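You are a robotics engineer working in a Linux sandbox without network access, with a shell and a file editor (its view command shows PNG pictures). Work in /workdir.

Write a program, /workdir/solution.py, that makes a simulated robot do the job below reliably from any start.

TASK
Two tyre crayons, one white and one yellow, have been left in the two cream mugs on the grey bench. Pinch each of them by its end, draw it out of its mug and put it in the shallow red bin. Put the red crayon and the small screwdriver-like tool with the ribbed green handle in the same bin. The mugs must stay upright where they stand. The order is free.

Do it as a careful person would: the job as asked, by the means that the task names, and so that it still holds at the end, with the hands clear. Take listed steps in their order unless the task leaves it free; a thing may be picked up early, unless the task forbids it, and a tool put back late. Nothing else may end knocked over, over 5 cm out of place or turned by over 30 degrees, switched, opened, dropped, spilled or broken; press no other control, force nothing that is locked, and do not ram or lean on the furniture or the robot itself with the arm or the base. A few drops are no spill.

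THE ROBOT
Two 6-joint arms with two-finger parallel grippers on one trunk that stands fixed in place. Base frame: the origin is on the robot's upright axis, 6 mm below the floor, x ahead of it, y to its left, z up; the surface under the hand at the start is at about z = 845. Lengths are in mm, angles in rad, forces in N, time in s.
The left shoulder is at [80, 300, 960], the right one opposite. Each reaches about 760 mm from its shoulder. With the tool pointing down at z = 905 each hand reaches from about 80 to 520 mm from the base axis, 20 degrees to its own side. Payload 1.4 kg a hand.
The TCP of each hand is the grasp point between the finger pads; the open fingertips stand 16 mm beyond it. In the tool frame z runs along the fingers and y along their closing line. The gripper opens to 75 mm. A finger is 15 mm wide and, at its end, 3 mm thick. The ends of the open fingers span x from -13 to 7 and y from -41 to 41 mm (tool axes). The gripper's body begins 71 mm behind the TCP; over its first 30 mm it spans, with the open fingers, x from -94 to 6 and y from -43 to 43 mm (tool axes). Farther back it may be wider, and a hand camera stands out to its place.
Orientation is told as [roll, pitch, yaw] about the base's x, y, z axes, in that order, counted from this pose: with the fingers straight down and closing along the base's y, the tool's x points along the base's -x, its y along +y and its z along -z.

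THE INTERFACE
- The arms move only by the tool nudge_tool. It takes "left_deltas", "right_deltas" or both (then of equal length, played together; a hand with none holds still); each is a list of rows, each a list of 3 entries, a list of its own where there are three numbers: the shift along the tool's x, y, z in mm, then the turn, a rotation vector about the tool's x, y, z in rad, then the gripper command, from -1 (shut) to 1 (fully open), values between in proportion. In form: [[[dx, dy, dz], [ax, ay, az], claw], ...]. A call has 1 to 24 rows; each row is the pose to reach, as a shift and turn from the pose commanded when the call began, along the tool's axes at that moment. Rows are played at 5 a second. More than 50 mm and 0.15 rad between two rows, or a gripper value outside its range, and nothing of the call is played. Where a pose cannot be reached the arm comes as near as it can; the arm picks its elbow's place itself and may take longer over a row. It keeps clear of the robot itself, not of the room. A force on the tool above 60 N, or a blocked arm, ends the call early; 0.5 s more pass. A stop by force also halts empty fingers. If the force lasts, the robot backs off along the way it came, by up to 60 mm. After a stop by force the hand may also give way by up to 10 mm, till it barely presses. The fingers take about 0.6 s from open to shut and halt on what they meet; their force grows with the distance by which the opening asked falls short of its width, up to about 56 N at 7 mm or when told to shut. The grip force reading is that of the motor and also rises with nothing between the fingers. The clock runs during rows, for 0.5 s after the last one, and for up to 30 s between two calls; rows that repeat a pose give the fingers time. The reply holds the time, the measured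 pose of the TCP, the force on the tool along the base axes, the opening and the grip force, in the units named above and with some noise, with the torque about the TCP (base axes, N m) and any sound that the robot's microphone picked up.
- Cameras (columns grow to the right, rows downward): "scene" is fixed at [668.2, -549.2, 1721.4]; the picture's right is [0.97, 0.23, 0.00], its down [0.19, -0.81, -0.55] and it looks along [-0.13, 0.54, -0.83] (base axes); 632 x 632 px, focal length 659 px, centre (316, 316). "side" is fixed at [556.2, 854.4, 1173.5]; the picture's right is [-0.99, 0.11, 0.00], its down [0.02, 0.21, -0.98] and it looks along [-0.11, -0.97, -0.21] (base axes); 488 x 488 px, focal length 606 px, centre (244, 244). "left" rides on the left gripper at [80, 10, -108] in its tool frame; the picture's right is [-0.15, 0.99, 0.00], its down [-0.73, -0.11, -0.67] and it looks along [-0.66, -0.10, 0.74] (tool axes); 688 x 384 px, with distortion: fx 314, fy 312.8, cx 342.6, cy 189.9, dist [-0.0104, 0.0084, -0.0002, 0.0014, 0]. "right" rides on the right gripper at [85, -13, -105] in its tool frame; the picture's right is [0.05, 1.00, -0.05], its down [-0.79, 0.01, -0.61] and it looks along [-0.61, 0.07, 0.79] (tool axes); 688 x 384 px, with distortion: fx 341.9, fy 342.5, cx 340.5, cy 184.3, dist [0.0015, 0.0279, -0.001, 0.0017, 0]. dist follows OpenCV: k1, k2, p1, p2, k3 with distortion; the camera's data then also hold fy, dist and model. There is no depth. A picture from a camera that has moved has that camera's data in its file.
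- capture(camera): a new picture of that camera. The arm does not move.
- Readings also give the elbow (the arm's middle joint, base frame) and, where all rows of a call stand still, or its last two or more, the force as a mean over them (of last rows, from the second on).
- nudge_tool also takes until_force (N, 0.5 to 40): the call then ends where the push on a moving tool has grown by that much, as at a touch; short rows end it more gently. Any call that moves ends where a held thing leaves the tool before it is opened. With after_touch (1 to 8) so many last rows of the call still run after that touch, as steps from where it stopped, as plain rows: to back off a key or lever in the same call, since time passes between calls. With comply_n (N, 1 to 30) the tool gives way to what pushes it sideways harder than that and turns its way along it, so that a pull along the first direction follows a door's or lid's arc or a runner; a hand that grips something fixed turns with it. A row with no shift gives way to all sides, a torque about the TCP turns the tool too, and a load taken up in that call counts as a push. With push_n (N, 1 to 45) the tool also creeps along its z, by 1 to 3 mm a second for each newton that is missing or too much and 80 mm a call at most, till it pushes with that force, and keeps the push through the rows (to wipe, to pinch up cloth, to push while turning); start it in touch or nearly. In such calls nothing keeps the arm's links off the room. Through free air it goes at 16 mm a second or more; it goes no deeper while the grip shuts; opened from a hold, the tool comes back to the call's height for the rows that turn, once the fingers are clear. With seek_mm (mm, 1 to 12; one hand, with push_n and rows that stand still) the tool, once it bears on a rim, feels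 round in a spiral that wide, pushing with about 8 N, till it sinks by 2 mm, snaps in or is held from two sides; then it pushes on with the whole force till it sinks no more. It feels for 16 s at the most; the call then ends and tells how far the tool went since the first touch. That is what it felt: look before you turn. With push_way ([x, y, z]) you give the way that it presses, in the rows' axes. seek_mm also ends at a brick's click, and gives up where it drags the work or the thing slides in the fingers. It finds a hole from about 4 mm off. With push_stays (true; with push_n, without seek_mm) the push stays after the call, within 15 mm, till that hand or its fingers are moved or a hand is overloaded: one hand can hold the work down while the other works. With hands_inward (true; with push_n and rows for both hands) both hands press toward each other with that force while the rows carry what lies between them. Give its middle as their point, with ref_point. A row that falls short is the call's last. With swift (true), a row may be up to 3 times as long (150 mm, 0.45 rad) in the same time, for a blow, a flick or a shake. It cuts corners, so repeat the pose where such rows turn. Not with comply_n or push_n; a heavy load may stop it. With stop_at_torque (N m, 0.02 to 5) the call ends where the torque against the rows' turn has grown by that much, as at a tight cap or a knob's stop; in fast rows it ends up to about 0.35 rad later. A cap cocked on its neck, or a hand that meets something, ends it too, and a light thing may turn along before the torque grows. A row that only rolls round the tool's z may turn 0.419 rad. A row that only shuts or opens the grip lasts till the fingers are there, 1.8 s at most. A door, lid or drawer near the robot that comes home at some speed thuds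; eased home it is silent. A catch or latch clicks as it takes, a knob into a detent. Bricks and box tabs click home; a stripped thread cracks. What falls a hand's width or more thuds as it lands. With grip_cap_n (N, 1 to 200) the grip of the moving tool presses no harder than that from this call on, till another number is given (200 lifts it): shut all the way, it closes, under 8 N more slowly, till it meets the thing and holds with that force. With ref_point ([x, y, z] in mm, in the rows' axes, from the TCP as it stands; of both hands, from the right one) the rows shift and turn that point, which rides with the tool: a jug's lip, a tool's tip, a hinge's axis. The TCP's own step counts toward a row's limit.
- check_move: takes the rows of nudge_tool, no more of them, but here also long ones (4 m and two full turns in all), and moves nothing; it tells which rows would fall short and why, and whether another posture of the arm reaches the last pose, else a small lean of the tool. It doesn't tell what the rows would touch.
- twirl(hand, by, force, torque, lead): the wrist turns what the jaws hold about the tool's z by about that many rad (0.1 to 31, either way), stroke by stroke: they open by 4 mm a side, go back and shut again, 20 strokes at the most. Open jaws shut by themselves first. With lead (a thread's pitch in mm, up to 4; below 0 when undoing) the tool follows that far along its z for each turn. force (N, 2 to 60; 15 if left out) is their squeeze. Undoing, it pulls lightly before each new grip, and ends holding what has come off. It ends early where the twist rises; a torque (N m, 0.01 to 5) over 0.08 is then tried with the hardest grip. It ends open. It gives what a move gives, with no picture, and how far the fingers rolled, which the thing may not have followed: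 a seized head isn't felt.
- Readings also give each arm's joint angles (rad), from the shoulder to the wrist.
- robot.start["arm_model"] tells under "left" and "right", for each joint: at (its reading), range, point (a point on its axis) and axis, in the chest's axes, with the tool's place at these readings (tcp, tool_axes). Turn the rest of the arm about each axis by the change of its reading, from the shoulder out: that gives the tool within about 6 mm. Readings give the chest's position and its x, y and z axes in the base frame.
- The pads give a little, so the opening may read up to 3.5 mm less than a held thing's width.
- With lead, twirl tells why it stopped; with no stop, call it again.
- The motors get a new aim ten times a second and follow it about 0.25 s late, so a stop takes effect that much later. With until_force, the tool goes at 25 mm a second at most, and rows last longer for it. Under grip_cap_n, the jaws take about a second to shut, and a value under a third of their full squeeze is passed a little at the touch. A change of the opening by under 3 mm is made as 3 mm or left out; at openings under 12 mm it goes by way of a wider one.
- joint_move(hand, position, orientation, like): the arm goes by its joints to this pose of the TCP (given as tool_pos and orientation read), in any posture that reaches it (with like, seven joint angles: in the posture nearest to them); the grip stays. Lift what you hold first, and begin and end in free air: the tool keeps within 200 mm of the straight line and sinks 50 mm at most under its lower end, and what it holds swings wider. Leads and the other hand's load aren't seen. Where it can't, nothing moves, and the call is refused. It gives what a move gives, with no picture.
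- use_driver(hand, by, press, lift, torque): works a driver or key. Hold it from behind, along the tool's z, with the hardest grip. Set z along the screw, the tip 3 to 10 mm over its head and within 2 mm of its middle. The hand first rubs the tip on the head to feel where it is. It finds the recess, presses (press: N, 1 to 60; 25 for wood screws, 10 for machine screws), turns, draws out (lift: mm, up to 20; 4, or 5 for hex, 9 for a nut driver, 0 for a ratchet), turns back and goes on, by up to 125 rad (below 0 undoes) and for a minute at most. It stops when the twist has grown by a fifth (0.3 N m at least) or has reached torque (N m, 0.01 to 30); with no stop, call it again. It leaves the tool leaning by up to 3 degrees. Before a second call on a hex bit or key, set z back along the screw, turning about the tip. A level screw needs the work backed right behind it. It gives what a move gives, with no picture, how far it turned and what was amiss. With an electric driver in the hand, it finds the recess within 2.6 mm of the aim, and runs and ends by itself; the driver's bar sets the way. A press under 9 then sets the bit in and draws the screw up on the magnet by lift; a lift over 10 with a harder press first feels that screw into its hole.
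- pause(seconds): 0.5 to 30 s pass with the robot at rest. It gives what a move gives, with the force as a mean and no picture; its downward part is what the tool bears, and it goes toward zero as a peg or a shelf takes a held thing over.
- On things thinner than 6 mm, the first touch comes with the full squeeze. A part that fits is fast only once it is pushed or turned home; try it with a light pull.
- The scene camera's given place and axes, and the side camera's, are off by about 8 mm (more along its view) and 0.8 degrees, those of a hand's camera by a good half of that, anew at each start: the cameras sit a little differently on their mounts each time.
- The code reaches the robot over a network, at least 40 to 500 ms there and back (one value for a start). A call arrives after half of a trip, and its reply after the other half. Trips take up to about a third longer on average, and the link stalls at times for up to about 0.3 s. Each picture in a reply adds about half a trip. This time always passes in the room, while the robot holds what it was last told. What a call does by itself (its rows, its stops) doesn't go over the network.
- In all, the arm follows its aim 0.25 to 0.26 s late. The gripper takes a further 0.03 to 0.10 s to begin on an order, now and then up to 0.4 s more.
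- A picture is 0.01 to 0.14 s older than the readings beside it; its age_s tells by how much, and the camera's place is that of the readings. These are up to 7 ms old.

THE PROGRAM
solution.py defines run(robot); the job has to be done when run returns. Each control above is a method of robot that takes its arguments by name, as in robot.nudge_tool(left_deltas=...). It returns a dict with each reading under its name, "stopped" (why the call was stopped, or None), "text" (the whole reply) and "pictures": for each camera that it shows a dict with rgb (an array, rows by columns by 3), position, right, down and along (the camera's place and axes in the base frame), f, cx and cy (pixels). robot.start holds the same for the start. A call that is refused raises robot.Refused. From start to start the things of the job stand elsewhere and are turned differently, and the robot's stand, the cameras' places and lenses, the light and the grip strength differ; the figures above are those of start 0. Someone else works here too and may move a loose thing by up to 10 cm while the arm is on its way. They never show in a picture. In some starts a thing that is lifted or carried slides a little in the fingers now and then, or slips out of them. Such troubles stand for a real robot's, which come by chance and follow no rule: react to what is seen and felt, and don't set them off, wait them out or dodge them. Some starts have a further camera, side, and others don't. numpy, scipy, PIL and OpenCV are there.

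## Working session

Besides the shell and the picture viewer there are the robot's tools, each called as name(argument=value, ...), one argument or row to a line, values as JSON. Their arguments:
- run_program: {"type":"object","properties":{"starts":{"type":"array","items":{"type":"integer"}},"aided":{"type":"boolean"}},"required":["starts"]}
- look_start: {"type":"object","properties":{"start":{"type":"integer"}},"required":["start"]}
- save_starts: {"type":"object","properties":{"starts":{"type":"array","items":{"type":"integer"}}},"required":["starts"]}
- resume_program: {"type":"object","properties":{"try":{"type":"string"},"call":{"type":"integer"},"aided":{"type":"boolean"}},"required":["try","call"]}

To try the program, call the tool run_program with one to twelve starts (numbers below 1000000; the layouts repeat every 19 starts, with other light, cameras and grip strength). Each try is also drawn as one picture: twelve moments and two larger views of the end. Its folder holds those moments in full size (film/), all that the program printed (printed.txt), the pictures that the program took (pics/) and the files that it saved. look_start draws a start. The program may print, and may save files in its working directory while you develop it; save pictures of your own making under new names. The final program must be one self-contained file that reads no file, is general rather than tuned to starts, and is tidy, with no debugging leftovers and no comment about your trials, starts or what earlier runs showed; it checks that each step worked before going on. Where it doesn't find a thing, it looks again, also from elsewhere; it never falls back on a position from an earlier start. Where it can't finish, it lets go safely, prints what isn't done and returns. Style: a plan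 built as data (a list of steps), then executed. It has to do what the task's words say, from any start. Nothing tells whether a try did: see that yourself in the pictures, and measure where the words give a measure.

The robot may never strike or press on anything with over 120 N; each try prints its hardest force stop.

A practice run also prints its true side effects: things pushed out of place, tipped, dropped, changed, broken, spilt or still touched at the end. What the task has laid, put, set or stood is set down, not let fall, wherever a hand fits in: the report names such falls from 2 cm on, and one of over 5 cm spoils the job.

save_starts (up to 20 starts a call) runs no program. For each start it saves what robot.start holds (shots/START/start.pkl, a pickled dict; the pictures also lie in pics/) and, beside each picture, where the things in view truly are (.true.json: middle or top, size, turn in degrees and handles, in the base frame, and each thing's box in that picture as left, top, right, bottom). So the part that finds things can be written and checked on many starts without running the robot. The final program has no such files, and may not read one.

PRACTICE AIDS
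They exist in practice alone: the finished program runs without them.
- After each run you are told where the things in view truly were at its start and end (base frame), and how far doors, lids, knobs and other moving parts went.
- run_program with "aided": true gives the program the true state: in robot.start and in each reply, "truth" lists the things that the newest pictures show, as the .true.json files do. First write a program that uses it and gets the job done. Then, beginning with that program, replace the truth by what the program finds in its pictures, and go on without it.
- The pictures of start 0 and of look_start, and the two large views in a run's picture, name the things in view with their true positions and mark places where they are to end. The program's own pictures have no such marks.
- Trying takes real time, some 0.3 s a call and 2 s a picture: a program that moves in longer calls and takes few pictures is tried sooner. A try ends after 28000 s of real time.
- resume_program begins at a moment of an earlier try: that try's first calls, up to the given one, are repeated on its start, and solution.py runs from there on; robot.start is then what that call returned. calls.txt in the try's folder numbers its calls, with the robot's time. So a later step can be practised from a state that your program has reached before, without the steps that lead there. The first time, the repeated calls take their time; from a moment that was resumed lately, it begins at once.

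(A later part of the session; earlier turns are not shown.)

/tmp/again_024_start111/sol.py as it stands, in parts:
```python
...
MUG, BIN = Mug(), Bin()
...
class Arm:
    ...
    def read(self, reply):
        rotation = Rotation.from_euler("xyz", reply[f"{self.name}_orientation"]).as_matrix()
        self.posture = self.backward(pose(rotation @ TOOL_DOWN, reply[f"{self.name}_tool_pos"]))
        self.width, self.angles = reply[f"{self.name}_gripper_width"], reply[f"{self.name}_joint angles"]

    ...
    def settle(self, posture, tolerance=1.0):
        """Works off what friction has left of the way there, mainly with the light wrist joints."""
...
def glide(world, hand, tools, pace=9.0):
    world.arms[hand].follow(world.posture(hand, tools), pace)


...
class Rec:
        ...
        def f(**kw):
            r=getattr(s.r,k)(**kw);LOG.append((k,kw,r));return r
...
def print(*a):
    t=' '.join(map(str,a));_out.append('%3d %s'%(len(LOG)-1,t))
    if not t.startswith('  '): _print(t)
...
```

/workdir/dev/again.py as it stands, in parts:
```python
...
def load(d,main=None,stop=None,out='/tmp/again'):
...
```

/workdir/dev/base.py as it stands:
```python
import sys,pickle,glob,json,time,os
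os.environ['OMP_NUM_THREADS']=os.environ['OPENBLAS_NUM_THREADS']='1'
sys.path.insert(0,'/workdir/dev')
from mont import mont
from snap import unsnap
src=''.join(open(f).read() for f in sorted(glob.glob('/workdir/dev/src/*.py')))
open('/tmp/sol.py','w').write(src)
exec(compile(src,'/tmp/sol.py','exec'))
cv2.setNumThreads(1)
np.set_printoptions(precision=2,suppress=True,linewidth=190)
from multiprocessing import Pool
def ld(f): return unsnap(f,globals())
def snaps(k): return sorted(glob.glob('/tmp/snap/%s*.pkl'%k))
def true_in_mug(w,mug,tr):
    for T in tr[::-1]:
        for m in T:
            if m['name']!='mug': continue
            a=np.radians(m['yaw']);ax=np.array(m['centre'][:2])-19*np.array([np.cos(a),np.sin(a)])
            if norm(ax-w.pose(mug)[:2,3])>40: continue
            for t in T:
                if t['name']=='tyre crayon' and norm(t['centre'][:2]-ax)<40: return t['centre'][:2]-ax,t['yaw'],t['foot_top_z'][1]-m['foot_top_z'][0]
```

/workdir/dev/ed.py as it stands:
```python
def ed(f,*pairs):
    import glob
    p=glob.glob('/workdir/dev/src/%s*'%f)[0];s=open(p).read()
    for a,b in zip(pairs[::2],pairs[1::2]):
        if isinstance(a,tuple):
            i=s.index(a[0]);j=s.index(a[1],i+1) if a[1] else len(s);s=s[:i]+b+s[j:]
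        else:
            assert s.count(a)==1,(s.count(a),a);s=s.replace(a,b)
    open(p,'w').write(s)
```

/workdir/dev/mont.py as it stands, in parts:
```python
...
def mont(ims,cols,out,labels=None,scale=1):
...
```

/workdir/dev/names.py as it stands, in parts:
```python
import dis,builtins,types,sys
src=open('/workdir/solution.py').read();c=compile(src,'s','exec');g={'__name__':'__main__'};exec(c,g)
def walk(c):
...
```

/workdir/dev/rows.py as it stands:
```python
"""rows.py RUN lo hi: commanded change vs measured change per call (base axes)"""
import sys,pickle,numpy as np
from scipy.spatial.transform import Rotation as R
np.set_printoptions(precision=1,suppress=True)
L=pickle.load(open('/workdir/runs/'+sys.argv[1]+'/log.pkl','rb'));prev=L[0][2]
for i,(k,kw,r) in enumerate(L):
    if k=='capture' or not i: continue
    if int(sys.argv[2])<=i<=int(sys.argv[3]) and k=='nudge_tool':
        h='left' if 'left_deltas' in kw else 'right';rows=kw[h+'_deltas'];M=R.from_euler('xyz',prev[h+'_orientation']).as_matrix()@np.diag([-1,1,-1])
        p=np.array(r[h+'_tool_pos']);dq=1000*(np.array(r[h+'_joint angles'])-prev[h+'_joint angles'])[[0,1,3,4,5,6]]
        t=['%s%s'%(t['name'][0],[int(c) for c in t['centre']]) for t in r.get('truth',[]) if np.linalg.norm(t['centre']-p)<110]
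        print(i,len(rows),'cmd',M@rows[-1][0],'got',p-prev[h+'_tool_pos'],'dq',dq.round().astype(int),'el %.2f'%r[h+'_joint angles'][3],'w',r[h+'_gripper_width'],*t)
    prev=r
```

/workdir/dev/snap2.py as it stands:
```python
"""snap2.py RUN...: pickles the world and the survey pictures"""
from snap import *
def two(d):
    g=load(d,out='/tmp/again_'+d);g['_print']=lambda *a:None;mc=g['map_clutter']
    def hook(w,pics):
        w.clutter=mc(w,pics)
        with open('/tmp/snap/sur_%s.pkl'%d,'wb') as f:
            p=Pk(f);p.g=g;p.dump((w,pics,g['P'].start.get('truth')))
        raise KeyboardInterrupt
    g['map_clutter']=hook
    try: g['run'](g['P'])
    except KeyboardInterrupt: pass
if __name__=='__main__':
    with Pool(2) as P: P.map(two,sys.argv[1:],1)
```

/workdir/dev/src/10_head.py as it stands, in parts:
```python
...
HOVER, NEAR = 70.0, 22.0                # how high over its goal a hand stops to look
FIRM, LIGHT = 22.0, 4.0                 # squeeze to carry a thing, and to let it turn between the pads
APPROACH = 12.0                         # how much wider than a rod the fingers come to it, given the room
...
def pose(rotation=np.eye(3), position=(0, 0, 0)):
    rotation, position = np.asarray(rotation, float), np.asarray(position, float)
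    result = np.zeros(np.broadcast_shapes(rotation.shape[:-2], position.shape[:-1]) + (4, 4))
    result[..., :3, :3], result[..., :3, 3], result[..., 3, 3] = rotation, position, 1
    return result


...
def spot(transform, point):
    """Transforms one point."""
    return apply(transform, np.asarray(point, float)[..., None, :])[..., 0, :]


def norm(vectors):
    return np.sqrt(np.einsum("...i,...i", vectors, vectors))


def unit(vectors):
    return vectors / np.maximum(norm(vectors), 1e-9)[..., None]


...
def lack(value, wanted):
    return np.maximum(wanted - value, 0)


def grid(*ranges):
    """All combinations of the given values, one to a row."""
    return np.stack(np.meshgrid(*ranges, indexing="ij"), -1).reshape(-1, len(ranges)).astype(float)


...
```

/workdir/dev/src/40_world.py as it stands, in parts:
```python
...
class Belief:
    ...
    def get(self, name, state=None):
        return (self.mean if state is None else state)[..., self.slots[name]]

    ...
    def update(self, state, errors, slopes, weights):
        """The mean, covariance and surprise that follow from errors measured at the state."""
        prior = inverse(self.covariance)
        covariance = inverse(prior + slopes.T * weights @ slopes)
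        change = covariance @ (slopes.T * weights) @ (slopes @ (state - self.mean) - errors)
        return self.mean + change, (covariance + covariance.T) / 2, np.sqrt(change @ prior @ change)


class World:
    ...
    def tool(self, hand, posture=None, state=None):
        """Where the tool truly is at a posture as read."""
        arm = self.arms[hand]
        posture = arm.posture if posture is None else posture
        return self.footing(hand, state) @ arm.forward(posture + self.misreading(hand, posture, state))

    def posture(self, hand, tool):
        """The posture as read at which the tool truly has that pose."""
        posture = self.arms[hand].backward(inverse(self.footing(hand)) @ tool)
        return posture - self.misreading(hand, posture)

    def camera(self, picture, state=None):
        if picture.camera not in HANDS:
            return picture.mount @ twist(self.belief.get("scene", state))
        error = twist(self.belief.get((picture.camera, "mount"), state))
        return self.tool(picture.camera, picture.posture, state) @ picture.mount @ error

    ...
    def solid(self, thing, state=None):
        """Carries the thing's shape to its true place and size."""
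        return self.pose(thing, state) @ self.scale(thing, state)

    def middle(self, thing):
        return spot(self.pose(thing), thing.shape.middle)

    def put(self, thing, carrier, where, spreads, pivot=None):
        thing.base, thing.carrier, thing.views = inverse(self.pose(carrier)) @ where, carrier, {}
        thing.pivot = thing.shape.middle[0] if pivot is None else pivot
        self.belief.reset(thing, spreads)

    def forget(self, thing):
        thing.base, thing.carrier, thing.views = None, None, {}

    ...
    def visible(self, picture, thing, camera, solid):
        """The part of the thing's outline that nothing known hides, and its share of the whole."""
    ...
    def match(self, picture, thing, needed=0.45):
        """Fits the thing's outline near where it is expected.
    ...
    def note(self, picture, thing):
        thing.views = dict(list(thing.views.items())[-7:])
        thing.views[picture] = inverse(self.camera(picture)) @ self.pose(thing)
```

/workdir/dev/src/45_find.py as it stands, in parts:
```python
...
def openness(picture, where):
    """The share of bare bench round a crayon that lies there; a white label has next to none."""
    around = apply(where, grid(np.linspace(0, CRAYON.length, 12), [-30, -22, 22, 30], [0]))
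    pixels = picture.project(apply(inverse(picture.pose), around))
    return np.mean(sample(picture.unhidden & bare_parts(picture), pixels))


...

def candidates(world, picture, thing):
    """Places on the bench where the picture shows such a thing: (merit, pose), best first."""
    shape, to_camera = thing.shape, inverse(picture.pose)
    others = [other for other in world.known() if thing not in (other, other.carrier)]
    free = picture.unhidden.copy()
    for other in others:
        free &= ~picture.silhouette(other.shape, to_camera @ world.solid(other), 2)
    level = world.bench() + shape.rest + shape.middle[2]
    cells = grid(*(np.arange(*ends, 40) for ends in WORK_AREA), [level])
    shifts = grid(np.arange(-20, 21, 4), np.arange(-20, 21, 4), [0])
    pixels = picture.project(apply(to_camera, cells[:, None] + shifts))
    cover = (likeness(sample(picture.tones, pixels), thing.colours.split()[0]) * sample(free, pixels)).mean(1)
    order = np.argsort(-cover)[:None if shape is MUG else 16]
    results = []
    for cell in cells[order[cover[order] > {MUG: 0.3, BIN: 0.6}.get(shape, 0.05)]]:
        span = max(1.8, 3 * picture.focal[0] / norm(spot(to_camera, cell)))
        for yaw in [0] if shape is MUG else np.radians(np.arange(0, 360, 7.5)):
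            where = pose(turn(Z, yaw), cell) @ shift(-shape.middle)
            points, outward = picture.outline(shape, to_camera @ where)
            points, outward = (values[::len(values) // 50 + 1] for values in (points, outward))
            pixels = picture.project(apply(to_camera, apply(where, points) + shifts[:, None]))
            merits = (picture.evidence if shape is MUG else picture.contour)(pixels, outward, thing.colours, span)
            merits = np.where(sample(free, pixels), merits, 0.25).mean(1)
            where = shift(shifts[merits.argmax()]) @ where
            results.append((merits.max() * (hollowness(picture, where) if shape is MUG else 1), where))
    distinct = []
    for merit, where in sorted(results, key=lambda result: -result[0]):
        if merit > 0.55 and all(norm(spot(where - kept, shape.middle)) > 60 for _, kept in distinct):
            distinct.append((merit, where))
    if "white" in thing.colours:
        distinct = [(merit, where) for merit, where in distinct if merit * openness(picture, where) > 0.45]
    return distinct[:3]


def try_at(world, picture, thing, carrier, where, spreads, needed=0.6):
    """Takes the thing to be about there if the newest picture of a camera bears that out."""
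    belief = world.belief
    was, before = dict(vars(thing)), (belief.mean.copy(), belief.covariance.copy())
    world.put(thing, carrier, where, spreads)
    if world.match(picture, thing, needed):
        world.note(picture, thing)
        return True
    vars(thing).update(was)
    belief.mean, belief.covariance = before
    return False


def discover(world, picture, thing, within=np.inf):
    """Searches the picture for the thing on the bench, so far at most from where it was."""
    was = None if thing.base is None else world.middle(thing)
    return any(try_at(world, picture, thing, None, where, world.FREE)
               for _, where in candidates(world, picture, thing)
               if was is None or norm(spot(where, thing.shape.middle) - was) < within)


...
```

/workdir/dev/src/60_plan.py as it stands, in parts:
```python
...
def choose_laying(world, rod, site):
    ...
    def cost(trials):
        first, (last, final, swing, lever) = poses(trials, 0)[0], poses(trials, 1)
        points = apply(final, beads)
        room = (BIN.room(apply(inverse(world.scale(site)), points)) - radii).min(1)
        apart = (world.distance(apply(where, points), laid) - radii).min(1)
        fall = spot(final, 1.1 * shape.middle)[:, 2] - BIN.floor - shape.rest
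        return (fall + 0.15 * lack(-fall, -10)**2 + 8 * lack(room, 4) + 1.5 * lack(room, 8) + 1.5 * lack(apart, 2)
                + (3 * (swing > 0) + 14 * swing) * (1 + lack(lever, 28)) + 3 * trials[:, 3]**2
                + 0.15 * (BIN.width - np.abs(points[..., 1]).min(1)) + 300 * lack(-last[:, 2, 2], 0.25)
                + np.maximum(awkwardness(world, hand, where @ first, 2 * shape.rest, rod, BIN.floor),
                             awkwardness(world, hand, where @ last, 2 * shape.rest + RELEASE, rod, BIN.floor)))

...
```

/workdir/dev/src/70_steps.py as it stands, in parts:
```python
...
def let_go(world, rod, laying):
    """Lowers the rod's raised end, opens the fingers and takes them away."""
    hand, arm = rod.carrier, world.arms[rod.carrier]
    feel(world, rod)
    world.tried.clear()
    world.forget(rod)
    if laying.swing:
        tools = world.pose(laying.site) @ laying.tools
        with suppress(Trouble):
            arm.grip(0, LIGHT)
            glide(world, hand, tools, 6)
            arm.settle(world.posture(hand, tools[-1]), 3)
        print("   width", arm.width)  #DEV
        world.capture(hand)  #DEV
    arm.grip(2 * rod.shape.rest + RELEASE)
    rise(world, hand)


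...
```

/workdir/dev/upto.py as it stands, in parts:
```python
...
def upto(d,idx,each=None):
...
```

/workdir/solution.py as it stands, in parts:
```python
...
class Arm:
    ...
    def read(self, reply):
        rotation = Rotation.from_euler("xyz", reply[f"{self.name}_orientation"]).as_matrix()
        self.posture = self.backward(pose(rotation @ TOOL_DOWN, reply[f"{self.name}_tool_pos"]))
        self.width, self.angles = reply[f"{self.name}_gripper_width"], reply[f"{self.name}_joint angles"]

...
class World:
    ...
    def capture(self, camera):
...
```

View /workdir/dev/a.png

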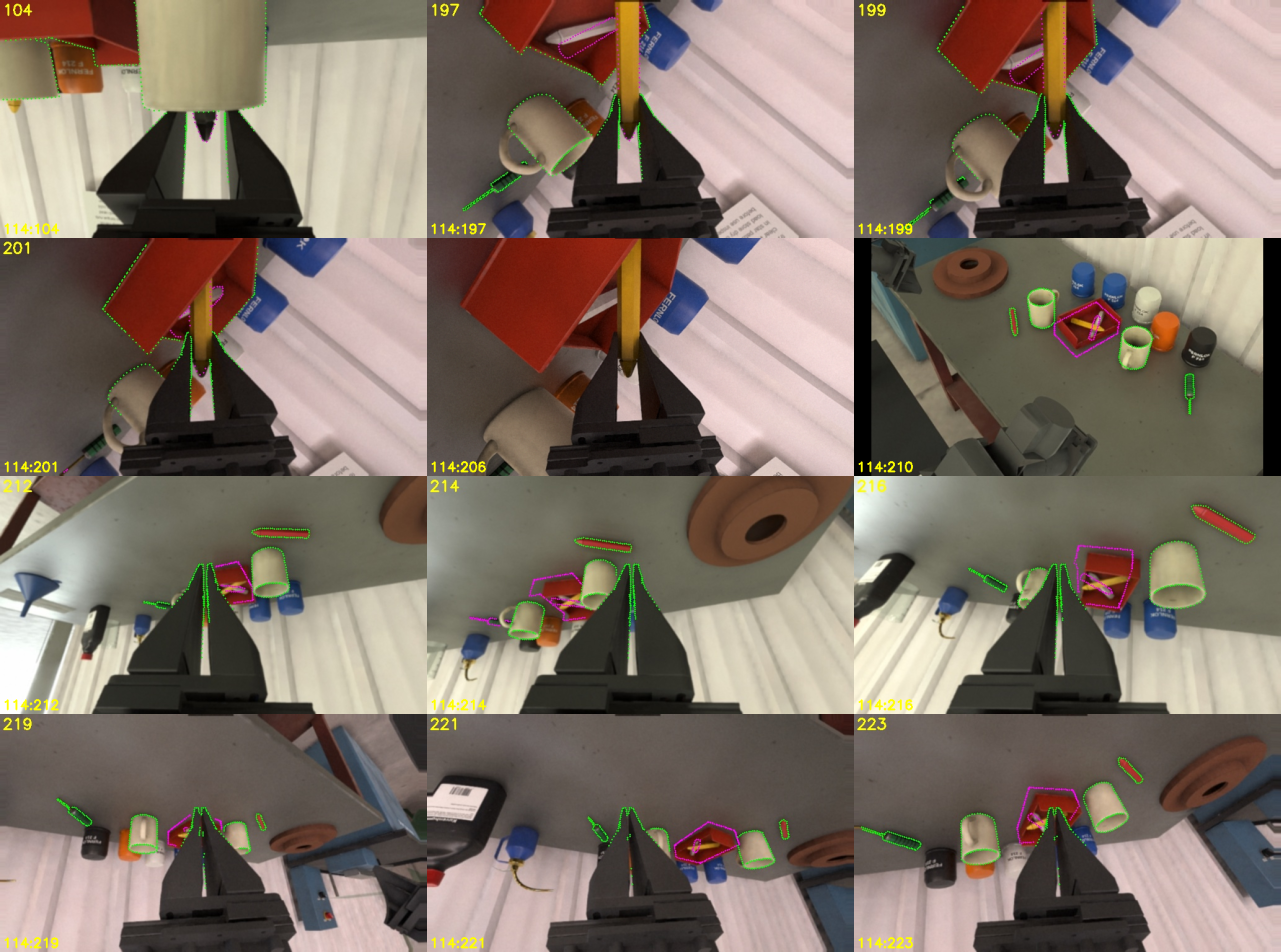

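```bash
cd /workdir/dev; cat upto.py; cat > swings.py <<'E'
"""swings.py PREFIX...: how the swings went"""
import sys,glob,re,pickle,numpy as np,os
R=[]
for a in sys.argv[1:]:
  for d in sorted(glob.glob('/workdir/runs/'+a+'*')):
    if not os.path.exists(d+'/notes.txt'): continue
    N=[l.rstrip() for l in open(d+'/notes.txt') if l[:3].strip().isdigit()];L=pickle.load(open(d+'/log.pkl','rb'))
    for i,(k,kw,r) in enumerate(L):
        if k=='nudge_tool' and kw.get('grip_cap_n',99)<5:
            lay=[l for l in N if 'laying' in l and int(l[:3])<i][-1];p=np.array(lay.split('[')[1].strip(']').split(),float);sw=float(lay.split()[5])
            name=[l for l in N if ' pinch ' in l and int(l[:3])<i][-1].split()[2]
            s=[l for l in N if ('settle' in l or 'ASTRAY' in l) and int(l[:3])>i][0]
            e=np.array(s.split('[')[1].split(']')[0].split(),float) if 'settle' in s else np.full(3,np.nan)
            B=[[np.array(t['centre']) for t in x[2].get('truth',[]) if t['name']=='parts bin'] for x in L[i:i+14]];B=[b[0] for b in B if b]
            h=list(kw)[0][:-7]
            R.append((abs(p[3]),sw,p[4],name,e[2],max(np.linalg.norm(b-B[0]) for b in B),d[14:],i,r[h+'_finger_force'],L[i+1][2][h+'_finger_force'],L[i-1][2].get(h+'_gripper_width',0),r[h+'_gripper_width'],L[i+1][2][h+'_gripper_width']))
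for r in sorted(R):
    if r[1]>=float(os.environ.get('M',15)): print('bank %.2f swing %2.0f pitch %5.2f %-6s dz %5.1f bin %2.0f %s:%d F %.1f %.1f w %.1f %.1f %.1f'%r)
E
M=22 python3 swings.py 022 023 024 025 026
```

```text
"""upto(run, idx): the replayed state right after the look at that call"""
import sys;sys.path.insert(0,'/workdir/dev')
from again import *
import numpy as np
np.set_printoptions(precision=3,suppress=True,linewidth=170)
def upto(d,idx,each=None):
    g=load(d);lk=g['look']
    def look(w,c):
        p=lk(w,c);g['pic']=p
        if each: each(g,p)
        if g['P'].i>=idx: raise KeyboardInterrupt
        return p
    g['look']=look
    try: g['run'](g['P'])
    except (KeyboardInterrupt,IndexError): pass
    return {k:v for k,v in g.items() if not k.startswith('__') and k!='print'}
bank 0.00 swing 23 pitch -0.52 white  dz  -0.6 bin  0 024_start105:114 F 7.7 5.1 w 14.3 14.3 14.7
bank 0.00 swing 29 pitch -0.56 yellow dz  -5.9 bin 12 024_start105:208 F 8.0 6.3 w 13.6 14.0 14.3
bank 0.00 swing 29 pitch  0.68 green  dz  -2.1 bin  1 024_start111:258 F 6.4 7.4 w 19.8 20.2 20.2
bank 0.00 swing 40 pitch -0.78 yellow dz   nan bin  0 022_start48:159 F 7.0 0.7 w 16.0 16.2 0.0
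bank 0.00 swing 42 pitch -0.81 white  dz  -1.4 bin  0 024_start100:67 F 7.8 2.2 w 15.2 15.6 14.8
bank 0.00 swing 42 pitch  0.83 red    dz -12.6 bin  0 022_start12:583 F 7.2 2.8 w 14.9 15.3 14.7
bank 0.01 swing 27 pitch -0.60 white  dz  -2.2 bin  0 024_start111:141 F 7.2 3.8 w 14.8 15.2 14.6
bank 0.01 swing 35 pitch -0.81 green  dz -13.6 bin  0 023_start9:193 F 7.5 9.4 w 20.0 20.0 20.2
bank 0.01 swing 43 pitch -0.83 white  dz   nan bin  2 024_start110:70 F 8.2 0.0 w 15.9 16.5 0.0
bank 0.02 swing 35 pitch  0.90 red    dz  -9.7 bin  0 024_start107:349 F 7.5 4.2 w 14.1 14.4 14.4
bank 0.06 swing 32 pitch -0.75 white  dz  -4.5 bin  0 026_start113:75 F 6.8 5.0 w 14.5 14.9 14.6
bank 0.07 swing 39 pitch -0.76 white  dz  -4.5 bin  0 023_start9:65 F 7.6 7.5 w 14.3 14.6 14.6
bank 0.09 swing 40 pitch -0.79 white  dz  -1.9 bin  0 024_start104:80 F 7.2 4.1 w 14.2 14.5 14.5
bank 0.10 swing 30 pitch  0.82 red    dz  -6.1 bin  4 023_start12:570 F 7.4 2.4 w 15.3 15.8 14.7
bank 0.10 swing 41 pitch -0.77 red    dz -13.6 bin  1 024_start109:264 F 7.2 2.8 w 15.0 15.4 14.7
bank 0.17 swing 40 pitch -0.74 red    dz -11.1 bin  1 026_start128:225 F 7.3 6.2 w 15.5 15.8 14.5
bank 0.18 swing 34 pitch -0.70 white  dz   nan bin  0 026_start115:75 F 6.8 12.5 w 15.8 16.3 0.0
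bank 0.19 swing 28 pitch -0.58 white  dz  -2.9 bin  0 024_start106:60 F 5.9 1.8 w 0.0 16.4 16.0
bank 0.19 swing 40 pitch -0.81 white  dz   nan bin  0 022_start41:162 F 7.0 1.8 w 15.8 16.2 0.0
bank 0.20 swing 41 pitch -0.84 white  dz  -6.1 bin  3 024_start102:68 F 6.8 7.4 w 0.0 14.5 14.5
bank 0.20 swing 47 pitch -1.00 yellow dz  -3.7 bin  0 026_start113:170 F 6.8 4.4 w 16.0 16.3 16.4
bank 0.27 swing 34 pitch -0.83 yellow dz   nan bin  0 024_start106:140 F 7.4 12.7 w 15.2 15.6 0.0
bank 0.34 swing 26 pitch -0.59 red    dz -16.8 bin  0 022_start0:231 F 7.8 8.2 w 16.1 16.5 16.5
bank 0.35 swing 30 pitch -0.68 yellow dz  -7.2 bin  0 024_start102:149 F 7.4 5.7 w 15.9 16.2 16.5
bank 0.35 swing 32 pitch  0.61 red    dz -14.3 bin  1 026_start126:337 F 7.7 4.5 w 0.0 16.3 16.3
bank 0.37 swing 41 pitch -0.91 yellow dz  -1.0 bin  0 023_start9:156 F 7.6 5.4 w 14.3 14.6 14.6
bank 0.39 swing 47 pitch -1.00 yellow dz  -2.7 bin  0 024_start104:153 F 8.0 6.8 w 0.0 16.0 14.6
bank 0.41 swing 42 pitch -0.91 yellow dz  -1.3 bin  0 024_start111:223 F 7.4 6.0 w 16.0 16.4 16.6
bank 0.43 swing 23 pitch -0.70 green  dz  -9.4 bin  1 023_start12:538 F 7.8 7.3 w 19.7 20.2 20.2
bank 0.45 swing 24 pitch  0.58 red    dz  -8.1 bin  7 025_start108:210 F 7.3 5.3 w 14.6 14.8 14.5
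bank 0.55 swing 29 pitch -0.72 white  dz   nan bin  3 023_start13:113 F 7.0 0.1 w 0.0 16.4 0.0
bank 0.57 swing 24 pitch -0.67 white  dz -14.8 bin  1 025_start108:65 F 7.1 7.0 w 14.2 14.6 14.5
bank 0.59 swing 42 pitch -1.00 yellow dz -22.0 bin 11 026_start118:155 F 6.7 7.0 w 14.3 14.6 14.6
bank 0.61 swing 48 pitch -0.99 white  dz  -4.0 bin  0 022_start8:77 F 8.1 3.3 w 15.1 15.4 14.5
bank 0.62 swing 28 pitch -0.73 white  dz  -0.0 bin  1 023_start19:71 F 8.1 6.0 w 16.0 16.3 15.0
bank 0.64 swing 30 pitch -0.77 white  dz  -6.8 bin  0 022_start0:74 F 8.0 3.7 w 15.0 15.3 14.6
bank 0.64 swing 41 pitch -1.00 yellow dz  -1.4 bin  1 026_start112:147 F 7.4 1.5 w 15.6 15.9 14.8
bank 0.65 swing 36 pitch -0.91 yellow dz  -9.0 bin  3 024_start107:277 F 7.4 6.9 w 14.1 14.4 14.4
bank 0.66 swing 48 pitch -1.00 white  dz  -7.0 bin  0 026_start122:69 F 7.7 7.1 w 0.0 15.8 14.5
bank 0.69 swing 24 pitch -0.61 white  dz  -9.4 bin  2 026_start118:71 F 7.0 6.3 w 14.3 14.6 14.6
bank 0.76 swing 39 pitch -0.97 yellow dz -19.9 bin 14 023_start19:162 F 6.6 4.2 w 15.0 15.4 15.4
bank 0.77 swing 44 pitch -0.97 yellow dz -19.8 bin  5 022_start0:156 F 7.5 5.7 w 0.0 15.3 15.6
bank 0.80 swing 40 pitch -1.00 yellow dz -27.5 bin 25 026_start114:204 F 7.7 7.7 w 15.8 16.0 16.2
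bank 0.82 swing 40 pitch -0.98 white  dz -12.1 bin  1 026_start126:72 F 7.6 4.6 w 14.3 14.5 14.6
bank 0.83 swing 22 pitch -0.62 white  dz  -7.7 bin  3 026_start116:116 F 7.2 7.0 w 0.0 14.4 14.4
bank 0.83 swing 41 pitch -1.00 white  dz   0.6 bin  0 023_start12:321 F 7.2 21.4 w 16.0 16.4 14.3
bank 0.85 swing 41 pitch -1.00 white  dz  -0.7 bin  1 022_start12:338 F 6.9 5.6 w 16.0 16.4 14.7
```

```bash
cd /workdir; cat > dev/mk_swing.py <<'E'
import pickle,sys
C={}
for d,i in (('026_start114',204),('026_start118',155),('023_start19',162),('022_start0',156)):
    L=pickle.load(open('/workdir/runs/'+d+'/log.pkl','rb'));h=list(L[i][1])[0][:-7]
    C[d]=(h,list(L[i][2][h+'_tool_pos']),L[i][1],L[i+1][1])
open('/workdir/solution.py','w').write('''import numpy as np
C=%r
def run(robot):
    h,p,a,b=min(C.values(),key=lambda c:np.linalg.norm(np.subtract(robot.start[c[0]+'_tool_pos'],c[1])))
    def show(r): print(np.subtract(r[h+'_tool_pos'],p).round(),r[h+'_force'],r[h+'_gripper_width'],r[h+'_finger_force'],[(t['name'][:4],t['centre'],t.get('tilt')) for t in r['truth'] if t['name']=='parts bin' or t['name']=='tyre crayon' and t['centre'][2]>860],r['stopped'])
    robot.capture(camera=h)
    a['grip_cap_n']=%s
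    show(robot.nudge_tool(**a));show(robot.nudge_tool(**b))
'''%(C,sys.argv[1]))
E
python3 dev/mk_swing.py 1.5; grep -c np.float solution.py
```

```text
0
```

resume_program(
  try="026_start114",
  call=203,
  aided=true,
)

```text
start 114: the program ran to its end; ended at 395 s after 3 calls; force stops 0; side effects: crayon is still touched; picture: runs/027_start114/film.png
truly, at the start (base frame, mm): tyre crayon middle [516.0, 230.0, 854.0], turned -119.0 degrees; parts bin middle [660.0, 54.0, 870.0], turned -5.0 degrees; tyre crayon middle [587.0, 175.0, 908.0], turned -104.0 degrees; valve core driver middle [716.0, -286.0, 856.0], turned -143.0 degrees; tyre crayon middle [699.0, -119.0, 909.0], turned -83.0 degrees; mug middle [612.0, 189.0, 893.0], turned 10.0 degrees; mug middle [677.0, -110.0, 893.0], turned -160.0 degrees; funnel middle [407.0, -516.0, 908.0], turned 63.0 degrees; brake disc middle [542.0, 530.0, 868.0], turned -106.0 degrees; motor oil bottle middle [657.0, -576.0, 957.0], turned 102.0 degrees; oil filter middle [786.0, 210.0, 892.0], turned -91.0 degrees; lid middle [657.0, -576.0, 1061.0], turned 102.0 degrees
truly, at the end (base frame, mm): tyre crayon middle [516.0, 230.0, 854.0], turned -119.0 degrees; parts bin middle [668.0, 63.0, 870.0], turned -7.0 degrees; tyre crayon middle [691.0, 51.0, 856.0], turned -149.0 degrees; valve core driver middle [716.0, -286.0, 856.0], turned -143.0 degrees; tyre crayon middle [662.0, 65.0, 885.0], turned -76.0 degrees; mug middle [613.0, 189.0, 893.0], turned 11.0 degrees; mug middle [678.0, -110.0, 893.0], turned -160.0 degrees; oil filter middle [825.0, 105.0, 892.0], turned -49.0 degrees; oil filter middle [855.0, -7.0, 892.0], turned -90.0 degrees; oil filter middle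 [809.0, -112.0, 892.0], turned -117.0 degrees; oil filter middle [786.0, 210.0, 892.0], turned -91.0 degrees; oil filter middle [840.0, -215.0, 892.0], turned -57.0 degrees; brake disc middle [542.0, 530.0, 868.0], turned -106.0 degrees
[-0.  1.  0.] [-0.5, 0.0, -0.2] 16.2 5.6 [('part', [660.0, 53.0, 870.0], 0), ('tyre', [605.0, 54.0, 892.0], 42)] None
[ 63.   7. -12.] [-7.4, -4.5, 1.6] 16.8 5.5 [('part', [668.0, 63.0, 870.0], 0), ('tyre', [662.0, 65.0, 885.0], 39)] None
```

resume_program(
  try="026_start118",
  call=154,
  aided=true,
)

```text
start 118: the program ran to its end; ended at 293 s after 3 calls; force stops 0; side effects: crayon is still touched; picture: runs/028_start118/film.png
truly, at the start (base frame, mm): tyre crayon middle [509.0, 271.0, 842.0], turned 174.0 degrees; parts bin middle [577.0, 0.0, 857.0], turned -178.0 degrees; tyre crayon middle [484.0, 206.0, 898.0], turned -16.0 degrees; valve core driver middle [484.0, -241.0, 844.0], turned -155.0 degrees; tyre crayon middle [653.0, -164.0, 897.0], turned 20.0 degrees; mug middle [468.0, 191.0, 881.0], turned -102.0 degrees; mug middle [644.0, -189.0, 881.0], turned -84.0 degrees; funnel middle [516.0, -507.0, 896.0], turned 65.0 degrees; oil filter middle [733.0, -287.0, 880.0], turned -128.0 degrees; brake disc middle [589.0, 495.0, 856.0], turned -149.0 degrees; motor oil bottle middle [591.0, -614.0, 945.0], turned 72.0 degrees; lid middle [591.0, -614.0, 1049.0], turned 72.0 degrees; oil filter middle [800.0, -163.0, 880.0], turned -124.0 degrees; oil can middle [732.0, -531.0, 926.0], turned -74.0 degrees
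truly, at the end (base frame, mm): tyre crayon middle [509.0, 271.0, 842.0], turned 174.0 degrees; parts bin middle [580.0, 2.0, 857.0], turned 180.0 degrees; tyre crayon middle [580.0, -8.0, 843.0], turned 30.0 degrees; valve core driver middle [484.0, -241.0, 844.0], turned -155.0 degrees; tyre crayon middle [576.0, 26.0, 864.0], turned -17.0 degrees; mug middle [468.0, 191.0, 881.0], turned -102.0 degrees; mug middle [644.0, -188.0, 881.0], turned -84.0 degrees; oil filter middle [789.0, 157.0, 880.0], turned -131.0 degrees; oil filter middle [800.0, -163.0, 880.0], turned -124.0 degrees; oil filter middle [860.0, -56.0, 880.0], turned -61.0 degrees; oil filter middle [870.0, 91.0, 880.0], turned -126.0 degrees; oil filter middle [733.0, -287.0, 880.0], turned -128.0 degrees; brake disc middle [589.0, 495.0, 856.0], turned -149.0 degrees
[-0.  1. -0.] [-4.3, -1.7, -1.0] 14.8 5.5 [('part', [577.0, -1.0, 857.0], 0), ('tyre', [544.0, 4.0, 884.0], 64)] None
[ 45.  30. -33.] [-4.9, -2.8, 0.5] 14.6 4.2 [('part', [580.0, 2.0, 857.0], 0), ('tyre', [576.0, 26.0, 864.0], 42)] None
```

```bash
cd /workdir; python3 dev/rows.py 026_start113 168 176 | cut -c1-200; cat > solution.py <<'E'
def run(robot):
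    h='right'
    def show(r): print([(t['name'][:4],t['centre'],t['foot_top_z']) for t in r['truth'] if t['name'] in('parts bin','tyre crayon')],r['stopped'],[l for l in r['text'].split('\n') if 'sound' in l or 'heard' in l])
    show(robot.capture(camera=h))
    show(robot.nudge_tool(right_deltas=[[[0,0,0],[0,0,0],-0.35]]*2,grip_cap_n=200))
    show(robot.nudge_tool(right_deltas=[[[0,0,-10*i],[0,0,0],-0.35] for i in range(1,8)]))
E
```

```text
168 1 cmd [ 1.2 -1.1 -1.2] got [ 1.2 -0.5 -0.4] dq [-2 -2  4 -9  0  0] el 1.07 w 16.0 p[493, 19, 859] t[489, 45, 845] t[477, -14, 890]
169 1 cmd [ 0.1 -0.6 -0.8] got [-0.1  0.2 -0.8] dq [ 0  0  5 -3  0  0] el 1.07 w 16.0 p[493, 19, 859] t[489, 45, 845] t[477, -15, 889]
170 2 cmd [-0. -0. -0.] got [-0.1  0.2  0. ] dq [ 2  0 -2  0  2  0] el 1.07 w 16.3 p[493, 19, 859] t[489, 45, 845] t[477, -15, 889]
171 17 cmd [ 40.4  14.4 -68.6] got [ 41.4  16.2 -57.2] dq [ -25  245 -211  -42   -9  -23] el 0.86 w 16.4 p[493, 19, 859] t[489, 45, 845] t[502, -4, 856]
172 1 cmd [-0.3 -0.1 -3.5] got [-0.2 -0.8 -4. ] dq [-1  7  4 -5 -3  2] el 0.87 w 16.4 p[493, 19, 859] t[489, 45, 845] t[501, -5, 854]
174 2 cmd [-0. -0. -0.] got [-0.1  0.3 -0.7] dq [ 0  3 -7  7 -2  0] el 0.86 w 24.4 p[493, 19, 859] t[490, 45, 845] t[504, -9, 845]
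175 9 cmd [-18.9   1.5  82.9] got [-17.9  -1.8  62. ] dq [  17 -110  -40  141    4   17] el 0.82 w 24.4 p[493, 19, 859] t[489, 45, 845] t[504, -9, 845]
176 19 cmd [-219.  -311.8  150.7] got [-221.1 -310.5  158.4] dq [ -665 -1562  1225    -2  -163   150] el 2.04 w 24.4
```

resume_program(
  try="026_start113",
  call=169,
  aided=true,
)

```text
start 113: the program ran to its end; ended at 308 s after 3 calls; force stops 0; side effects: none; picture: runs/029_start113/film.png
truly, at the start (base frame, mm): tyre crayon middle [492.0, 324.0, 843.0], turned -24.0 degrees; parts bin middle [493.0, 19.0, 859.0], turned 31.0 degrees; tyre crayon middle [441.0, 167.0, 899.0], turned 170.0 degrees; valve core driver middle [537.0, -263.0, 845.0], turned -51.0 degrees; tyre crayon middle [678.0, -57.0, 897.0], turned 137.0 degrees; mug middle [444.0, 188.0, 882.0], turned 126.0 degrees; mug middle [705.0, -58.0, 882.0], turned 26.0 degrees; funnel middle [618.0, -442.0, 897.0], turned 112.0 degrees; brake disc middle [641.0, 540.0, 857.0], turned -73.0 degrees; oil filter middle [811.0, -183.0, 881.0], turned -77.0 degrees; motor oil bottle middle [788.0, -507.0, 946.0], turned 71.0 degrees
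truly, at the end (base frame, mm): tyre crayon middle [492.0, 324.0, 843.0], turned -24.0 degrees; parts bin middle [493.0, 19.0, 859.0], turned 31.0 degrees; tyre crayon middle [488.0, 47.0, 845.0], turned -146.0 degrees; valve core driver middle [537.0, -263.0, 845.0], turned -51.0 degrees; tyre crayon middle [484.0, -2.0, 845.0], turned 55.0 degrees; mug middle [444.0, 188.0, 882.0], turned 126.0 degrees; mug middle [703.0, -57.0, 882.0], turned 26.0 degrees; oil filter middle [811.0, -183.0, 881.0], turned -77.0 degrees; oil filter middle [848.0, 65.0, 881.0], turned -49.0 degrees; oil filter middle [883.0, -51.0, 881.0], turned -88.0 degrees
[('tyre', [492.0, 324.0, 843.0], [834.0, 851.0]), ('part', [493.0, 19.0, 859.0], [834.0, 883.0]), ('tyre', [489.0, 45.0, 845.0], [833.0, 856.0]), ('tyre', [477.0, -15.0, 889.0], [836.0, 943.0])] None []
[('tyre', [492.0, 324.0, 843.0], [834.0, 851.0]), ('part', [493.0, 19.0, 859.0], [834.0, 883.0]), ('tyre', [488.0, 47.0, 845.0], [833.0, 856.0]), ('tyre', [484.0, -2.0, 845.0], [833.0, 856.0])] None []
[('tyre', [492.0, 324.0, 843.0], [834.0, 851.0]), ('part', [493.0, 19.0, 859.0], [834.0, 883.0]), ('tyre', [488.0, 47.0, 845.0], [833.0, 856.0]), ('tyre', [484.0, -2.0, 845.0], [833.0, 856.0])] None []
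```

```bash
cd /workdir; python3 dev/tr.py 026_start118 205 221 | cut -c1-140; python3 dev/rows.py 026_start118 206 219 | cut -c1-190; cd dev; cat > /tmp/d1.py <<'E'
import sys;sys.path.insert(0,'/workdir/dev')
from upto import *
globals().update(upto('026_start114',210))
w=W;p=pic
print(p.shares.values(),w.middle(w.bin),w.belief.get((w.bin,'size')))
for m,wh in candidates(w,p,w.bin):
    print(m,wh[:3,3],np.degrees(np.arctan2(wh[1,0],wh[0,0])),try_at(w,p,w.bin,None,wh,w.FREE),w.last)
import inspect
src=open('/workdir/dev/src/45_find.py').read()
exec(src[src.index('def candidates'):src.index('def try_at')].replace('merit > 0.55','merit > 0.2').replace('    results = []','    results = [];print(cells[order[:6]],cover[order[:6]])'))
for m,wh in candidates(w,p,w.bin):
    print(m,wh[:3,3],np.degrees(np.arctan2(wh[1,0],wh[0,0])),try_at(w,p,w.bin,None,wh,w.FREE),w.last)
E
python3 /tmp/d1.py
```

```text
205 laying cost 31 swing 0 fall 12 [9.61 0.78 0.25 0.52 0.28 0.29 0.01]
207 rediscovered right mug in left [ 616 -179 882]
207 watch red bin {red bin: 0.77, right m: 0.0} [-1.7 -3.7 -0 ]
207 HELD true-est [26 7 0]
207 held 0 [0 0 0 0 0 0] 15.6
209 watch red bin {red bin: 0.91, right m: 0.9} [-4.5 -4.6 -0 ]
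211 settle 2 [-1.5 -1 3 ] [0.2 1.9 0.8] [-2 2 -3 -0 5 2]
213 watch red bin {red bin: 0.66, right m: 0.8} [-3.6 -4.3 -0 ]
216 settle 3 [ 3.2 1.2 -1.7] [-0.5 -0.3 0.5] [-1 -7 5 -7 -4 -2]
220 !!! parts bin moved [ 1 11 0]
220 rediscovered red bin in scene [564 17 854]
220 in bin green tool scene merit 0.54 [-20 -22 17]
220 in bin yellow crayon scene merit 0.18 [ 20 -40 11]
220 in bin white crayon scene merit 0.71 [-2 23 18]
220 in bin red crayon scene merit 0.71 [-4 3 21]
206 16 cmd [  66.4 -264.8   -8.3] got [  65.7 -262.3    9.1] dq [ 432   26   32 -599   75  770] el 0.81 w 15.6 t[579, 15, 920] p[585, 9, 857] t[586, -10, 844] v[581, 26, 846] t[583, 49, 844]
208 8 cmd [ -2.2  -7.  -43. ] got [ -1.3  -5.6 -43.3] dq [  9  77   8 -37  -4   2] el 0.82 w 15.6 t[578, 10, 876] p[585, 9, 857] t[586, -10, 844] v[581, 26, 846] t[583, 49, 844]
210 1 cmd [-1.3 -1.1  2.8] got [-0.1 -0.2  0.1] dq [0 0 0 0 0 0] el 0.82 w 15.6 t[578, 10, 876] p[585, 9, 857] t[586, -10, 844] v[581, 26, 846] t[583, 49, 844]
211 1 cmd [-1.3 -0.9  2.7] got [-1.6 -2.7  2.1] dq [  4   0  -7   7 -10  -2] el 0.81 w 15.6 t[576, 8, 878] p[585, 9, 857] t[586, -10, 844] v[581, 26, 846] t[583, 49, 844]
212 8 cmd [  1.2   2.1 -15.6] got [ -0.2   2.7 -20.3] dq [  0  -7  93 -87  17   7] el 0.91 w 15.6 t[573, 8, 859] p[585, 9, 857] t[586, -10, 843] v[581, 26, 846] t[583, 49, 843]
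214 1 cmd [ 3.   1.2 -1.6] got [ 2.5 -0.1  0. ] dq [  0   0   2 -10  11   0] el 0.91 w 15.6 t[575, 8, 859] p[585, 9, 857] t[586, -10, 844] v[581, 26, 846] t[583, 49, 844]
215 1 cmd [ 0.6  1.3 -1.7] got [ 0.6  0.3 -0.3] dq [ 0  0  1 -4  0  0] el 0.91 w 15.6 t[576, 8, 859] p[585, 9, 857] t[586, -10, 844] v[581, 26, 846] t[583, 49, 844]
216 1 cmd [ 0.   1.  -1.4] got [ 0.6  1.3 -1.9] dq [ 0  0  7 -9  7  3] el 0.92 w 15.6 t[576, 9, 857] p[585, 9, 857] t[586, -10, 844] v[582, 29, 846] t[583, 49, 844]
217 2 cmd [-0. -0. -0.] got [ 1.7 -0.7  0.2] dq [ 0  0  2 -8  0  0] el 0.92 w 24.7 t[577, 11, 844] p[586, 20, 857] t[588, -7, 844] v[582, 41, 846] t[583, 60, 844]
218 9 cmd [-14.4  25.1  65.9] got [-14.1  22.5  60.8] dq [ -30 -149   30  120  -16  -21] el 0.95 w 24.7 t[577, 11, 844] p[586, 20, 857] t[588, -7, 844] v[582, 41, 846] t[583, 60, 844]
219 18 cmd [-279.9  263.1  144.2] got [-277.7  266.1  153.6] dq [ -400 -1513  1098   197   147  -563] el 2.05 w 24.7
dict_values([0, np.float64(0.9736842105263158), np.float64(0.9594594594594594), np.float64(0.9166666666666666), np.float64(1.0)]) [658.83  47.1  863.78] [0.03]
[[740.    20.   864.09]
 [740.   100.   864.09]
 [620.    60.   864.09]
 [700.   100.   864.09]
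 [620.    20.   864.09]
 [620.   100.   864.09]] [1.   1.   1.   0.99 0.98 0.97]
0.4381521004356169 [708.    80.   844.09] -97.5 False (np.float64(0.45255474452554745), np.float64(0.17296469572997014), 137)
0.4260312275832024 [652.    36.   844.09] 82.5 False (np.float64(0.4068965517241379), np.float64(0.1234153003379287), 145)
0.324167870480056 [768.    44.   844.09] -15.000000000000002 False (np.float64(0.2773722627737226), np.float64(0.7958644940170566), 137)
```

```bash
cd /workdir/dev; cat > f2.py <<'E'
"""how often each thing is found, truly or falsely, in single survey pictures"""
exec(open('/workdir/dev/base.py').read())
def one(f):
    w,pics,tr=ld(f);out=[]
    for thing in w.things:
        true=w.middle(thing) if thing.base is not None else np.zeros(3);was=dict(vars(thing));b=(w.belief.mean.copy(),w.belief.covariance.copy())
        for p in pics:
            p.pose=w.camera(p);seen=p in thing.views;w.forget(thing);t0=time.process_time()
            ok=discover(w,p,thing);dt=time.process_time()-t0;im=None
            good=ok and norm(w.middle(thing)-true)<30
            if ok and not good:
                _,px,ow,sh=w.visible(p,thing,w.camera(p),w.solid(thing))
                im=np.clip(p.rgb[...,::-1],0,255).astype(np.uint8).copy()
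                for u in px[::2]: cv2.circle(im,tuple(np.round(u).astype(int)),0,(0,255,0),-1)
                im=cv2.getRectSubPix(im,(130,100),tuple(map(float,px.mean(0))))
            out.append((thing.name,p.camera=='scene',seen,good,ok and not good,dt,im,f[14:-4]))
            vars(thing).update(was);w.belief.mean,w.belief.covariance=b[0].copy(),b[1].copy()
    return out
R=sum(Pool(2).map(one,snaps('sur_02[4-9]'),1),[])
for name in sorted({r[0] for r in R}):
    print(name.ljust(14),*['%s n %d seen %d found %d false %d time %.1f |'%('scene' if s else 'hand',len(A),*A[:,:3].sum(0),A[:,3].max()) for s in (True,False) for A in [np.array([r[2:6] for r in R if r[0]==name and r[1]==s])]])
F=[r for r in R if r[4]][:28]
if F: mont([r[6] for r in F],7,'/workdir/dev/a.png',['%s %s'%(r[0][:7],r[7][-3:]) for r in F],1.4)
E
python3 snap2.py $(cd ../runs; ls -d 024* 025* 026_start11[2-8]) | tail -2; time python3 f2.py
```

```text
green tool     scene n 19 seen 18 found 18 false 0 time 0.3 | hand n 114 seen 93 found 73 false 0 time 0.4 |
left mug       scene n 19 seen 19 found 19 false 0 time 0.4 | hand n 114 seen 103 found 81 false 0 time 0.3 |
red bin        scene n 19 seen 19 found 19 false 0 time 0.8 | hand n 114 seen 108 found 91 false 2 time 0.8 |
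red crayon     scene n 19 seen 18 found 18 false 0 time 0.6 | hand n 114 seen 75 found 60 false 1 time 0.5 |
right mug      scene n 19 seen 19 found 19 false 0 time 0.4 | hand n 114 seen 109 found 86 false 0 time 0.3 |
white crayon   scene n 19 seen 0 found 0 false 0 time 0.6 | hand n 114 seen 0 found 0 false 0 time 0.6 |
yellow crayon  scene n 19 seen 0 found 0 false 0 time 0.4 | hand n 114 seen 0 found 0 false 7 time 0.5 |
real	2m19.325s
user	4m24.082s
sys	0m1.038s
```

```bash
cd /workdir/dev; python3 - <<'E'
from ed import ed
ed('45','''def candidates(world, picture, thing):''','''def candidates(world, picture, thing, within):''',
'''    shifts = grid(np.arange(-20, 21, 4), np.arange(-20, 21, 4), [0])
''','''    shifts = grid(np.arange(-20, 21, 4), np.arange(-20, 21, 4), [0])
''',
'''    order = np.argsort(-cover)[:None if shape is MUG else 16]
    results = []
    for cell in cells[order[cover[order] > {MUG: 0.3, BIN: 0.6}.get(shape, 0.05)]]:''',
'''    cover *= unit(picture.pose[:3, 3] - cells)[:, 2] > 0.25     # a flatter view tells no distance
    if thing.base is not None:
        cover *= norm(cells - world.middle(thing)) < within
    order, results = np.argsort(-cover)[:None if shape is MUG else 80], []
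    for cell in cells[order[cover[order] > (0.05 if shape.rest else 0.15)]]:''',
'''    was = None if thing.base is None else world.middle(thing)
    return any(try_at(world, picture, thing, None, where, world.FREE)
               for _, where in candidates(world, picture, thing)
               if was is None or norm(spot(where, thing.shape.middle) - was) < within)
''','''    return any(try_at(world, picture, thing, None, where, world.FREE)
               for _, where in candidates(world, picture, thing, within))
''')
ed('10','FIRM, LIGHT = 22.0, 4.0','FIRM, LIGHT = 22.0, 2.0')
ed('60','''        return (fall + 0.15''','''        binding = lack(0.8 * np.cos(trials[:, 4]), np.abs(np.tan(trials[:, 3])))    # banked pads jam the rod
        return (fall + 0.15''','''(3 * (swing > 0) + 14 * swing) * (1 + lack(lever, 28)) + 3 * trials[:, 3]**2''','''(3 * (swing > 0) + (14 + 40 * binding) * swing) * (1 + lack(lever, 28)) + 3 * trials[:, 3]**2''')
ed('70','''    """Lowers the rod's raised end, opens the fingers and takes them away."""''','''    """Lowers the rod's raised end as far as it will turn, opens the fingers and takes them away."""''',
'''            glide(world, hand, tools, 6)
            arm.settle(world.posture(hand, tools[-1]), 3)
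''','''            for part in np.array_split(tools[1:], 3):
                glide(world, hand, part, 6)
                if (world.tool(hand) - part[-1])[2, 3] > 14:
                    print("   JAM", (world.tool(hand) - tools[-1])[2, 3].round())  #DEV
                    break
            else:
                arm.settle(world.posture(hand, tools[-1]), 3)
''')
E
grep -n "try_at" src/*.py; time python3 f2.py
```

```text
src/45_find.py:60:def try_at(world, picture, thing, carrier, where, spreads, needed=0.6):
src/45_find.py:75:    return any(try_at(world, picture, thing, None, where, world.FREE)
green tool     scene n 19 seen 18 found 18 false 0 time 0.3 | hand n 114 seen 93 found 73 false 0 time 0.4 |
left mug       scene n 19 seen 19 found 19 false 0 time 0.4 | hand n 114 seen 103 found 83 false 0 time 0.3 |
red bin        scene n 19 seen 19 found 19 false 0 time 2.2 | hand n 114 seen 108 found 97 false 3 time 2.1 |
red crayon     scene n 19 seen 18 found 18 false 0 time 1.6 | hand n 114 seen 75 found 60 false 1 time 1.5 |
right mug      scene n 19 seen 19 found 19 false 0 time 0.4 | hand n 114 seen 109 found 86 false 0 time 0.3 |
white crayon   scene n 19 seen 0 found 0 false 1 time 2.9 | hand n 114 seen 0 found 0 false 0 time 2.8 |
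yellow crayon  scene n 19 seen 0 found 0 false 0 time 0.5 | hand n 114 seen 0 found 0 false 7 time 1.4 |
real	4m3.081s
user	7m47.354s
sys	0m0.864s
```

View /workdir/dev/a.png

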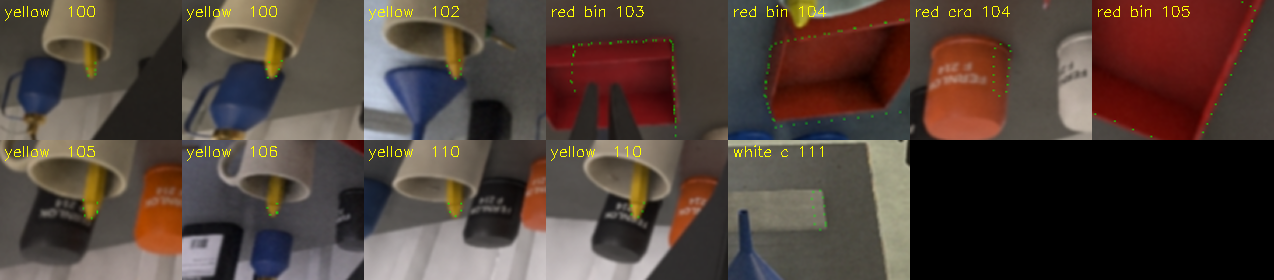

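```bash
cd /workdir/dev; python3 - <<'E'
from ed import ed
ed('45',('def try_at','def check_ends'),'''def discover(world, picture, thing, within=np.inf):
    """Searches a camera's newest picture for the thing on the bench, so far at most from where it was."""
    belief, was = world.belief, dict(vars(thing))
    for where in candidates(world, picture, thing, within):
        before = belief.mean.copy(), belief.covariance.copy()
        world.put(thing, None, where, world.FREE)
        if world.match(picture, thing, 0.6):
            *_, share = world.visible(picture, thing, world.camera(picture), world.solid(thing))
            if share > 0.5:
                world.note(picture, thing)
                return True
        vars(thing).update(was)
        belief.mean, belief.covariance = before
    return False


''',
'''shows such a thing: (merit, pose), best first."""''','''shows such a thing, as poses, best first."""''',
'''        if merit > 0.55 and all(norm(spot(where - kept, shape.middle)) > 60 for _, kept in distinct):
            distinct.append((merit, where))
    if "white" in thing.colours:
        distinct = [(merit, where) for merit, where in distinct if merit * openness(picture, where) > 0.45]
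    return distinct[:3]''','''        if merit > 0.55 and all(norm(spot(where - kept, shape.middle)) > 60 for _, kept in distinct):
            distinct.append((merit, where))
    pale = "white" in thing.colours
    return [where for merit, where in distinct if not pale or merit * openness(picture, where) > 0.55][:3]''')
E
time python3 f2.py; sed -i 's/candidates(w,p,w.bin)/[(0,x) for x in candidates(w,p,w.bin,140)]/' /tmp/d1.py; head -5 /tmp/d1.py > /tmp/d2.py; python3 /tmp/d2.py
```

```text
green tool     scene n 19 seen 18 found 18 false 0 time 0.3 | hand n 114 seen 93 found 71 false 0 time 0.4 |
left mug       scene n 19 seen 19 found 19 false 0 time 0.4 | hand n 114 seen 103 found 83 false 0 time 0.3 |
red bin        scene n 19 seen 19 found 19 false 0 time 2.1 | hand n 114 seen 108 found 97 false 3 time 1.9 |
red crayon     scene n 19 seen 18 found 18 false 0 time 1.5 | hand n 114 seen 75 found 60 false 1 time 1.5 |
right mug      scene n 19 seen 19 found 19 false 0 time 0.4 | hand n 114 seen 109 found 86 false 0 time 0.3 |
white crayon   scene n 19 seen 0 found 0 false 0 time 2.7 | hand n 114 seen 0 found 0 false 0 time 2.6 |
yellow crayon  scene n 19 seen 0 found 0 false 0 time 0.4 | hand n 114 seen 0 found 0 false 3 time 1.3 |
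dict_values([0, np.float64(0.9868421052631579), np.float64(0.9594594594594594), np.float64(0.9166666666666666), np.float64(1.0)]) [680.08  58.51 863.8 ] [0.03]
real	3m50.467s
user	7m19.793s
sys	0m0.853s
```

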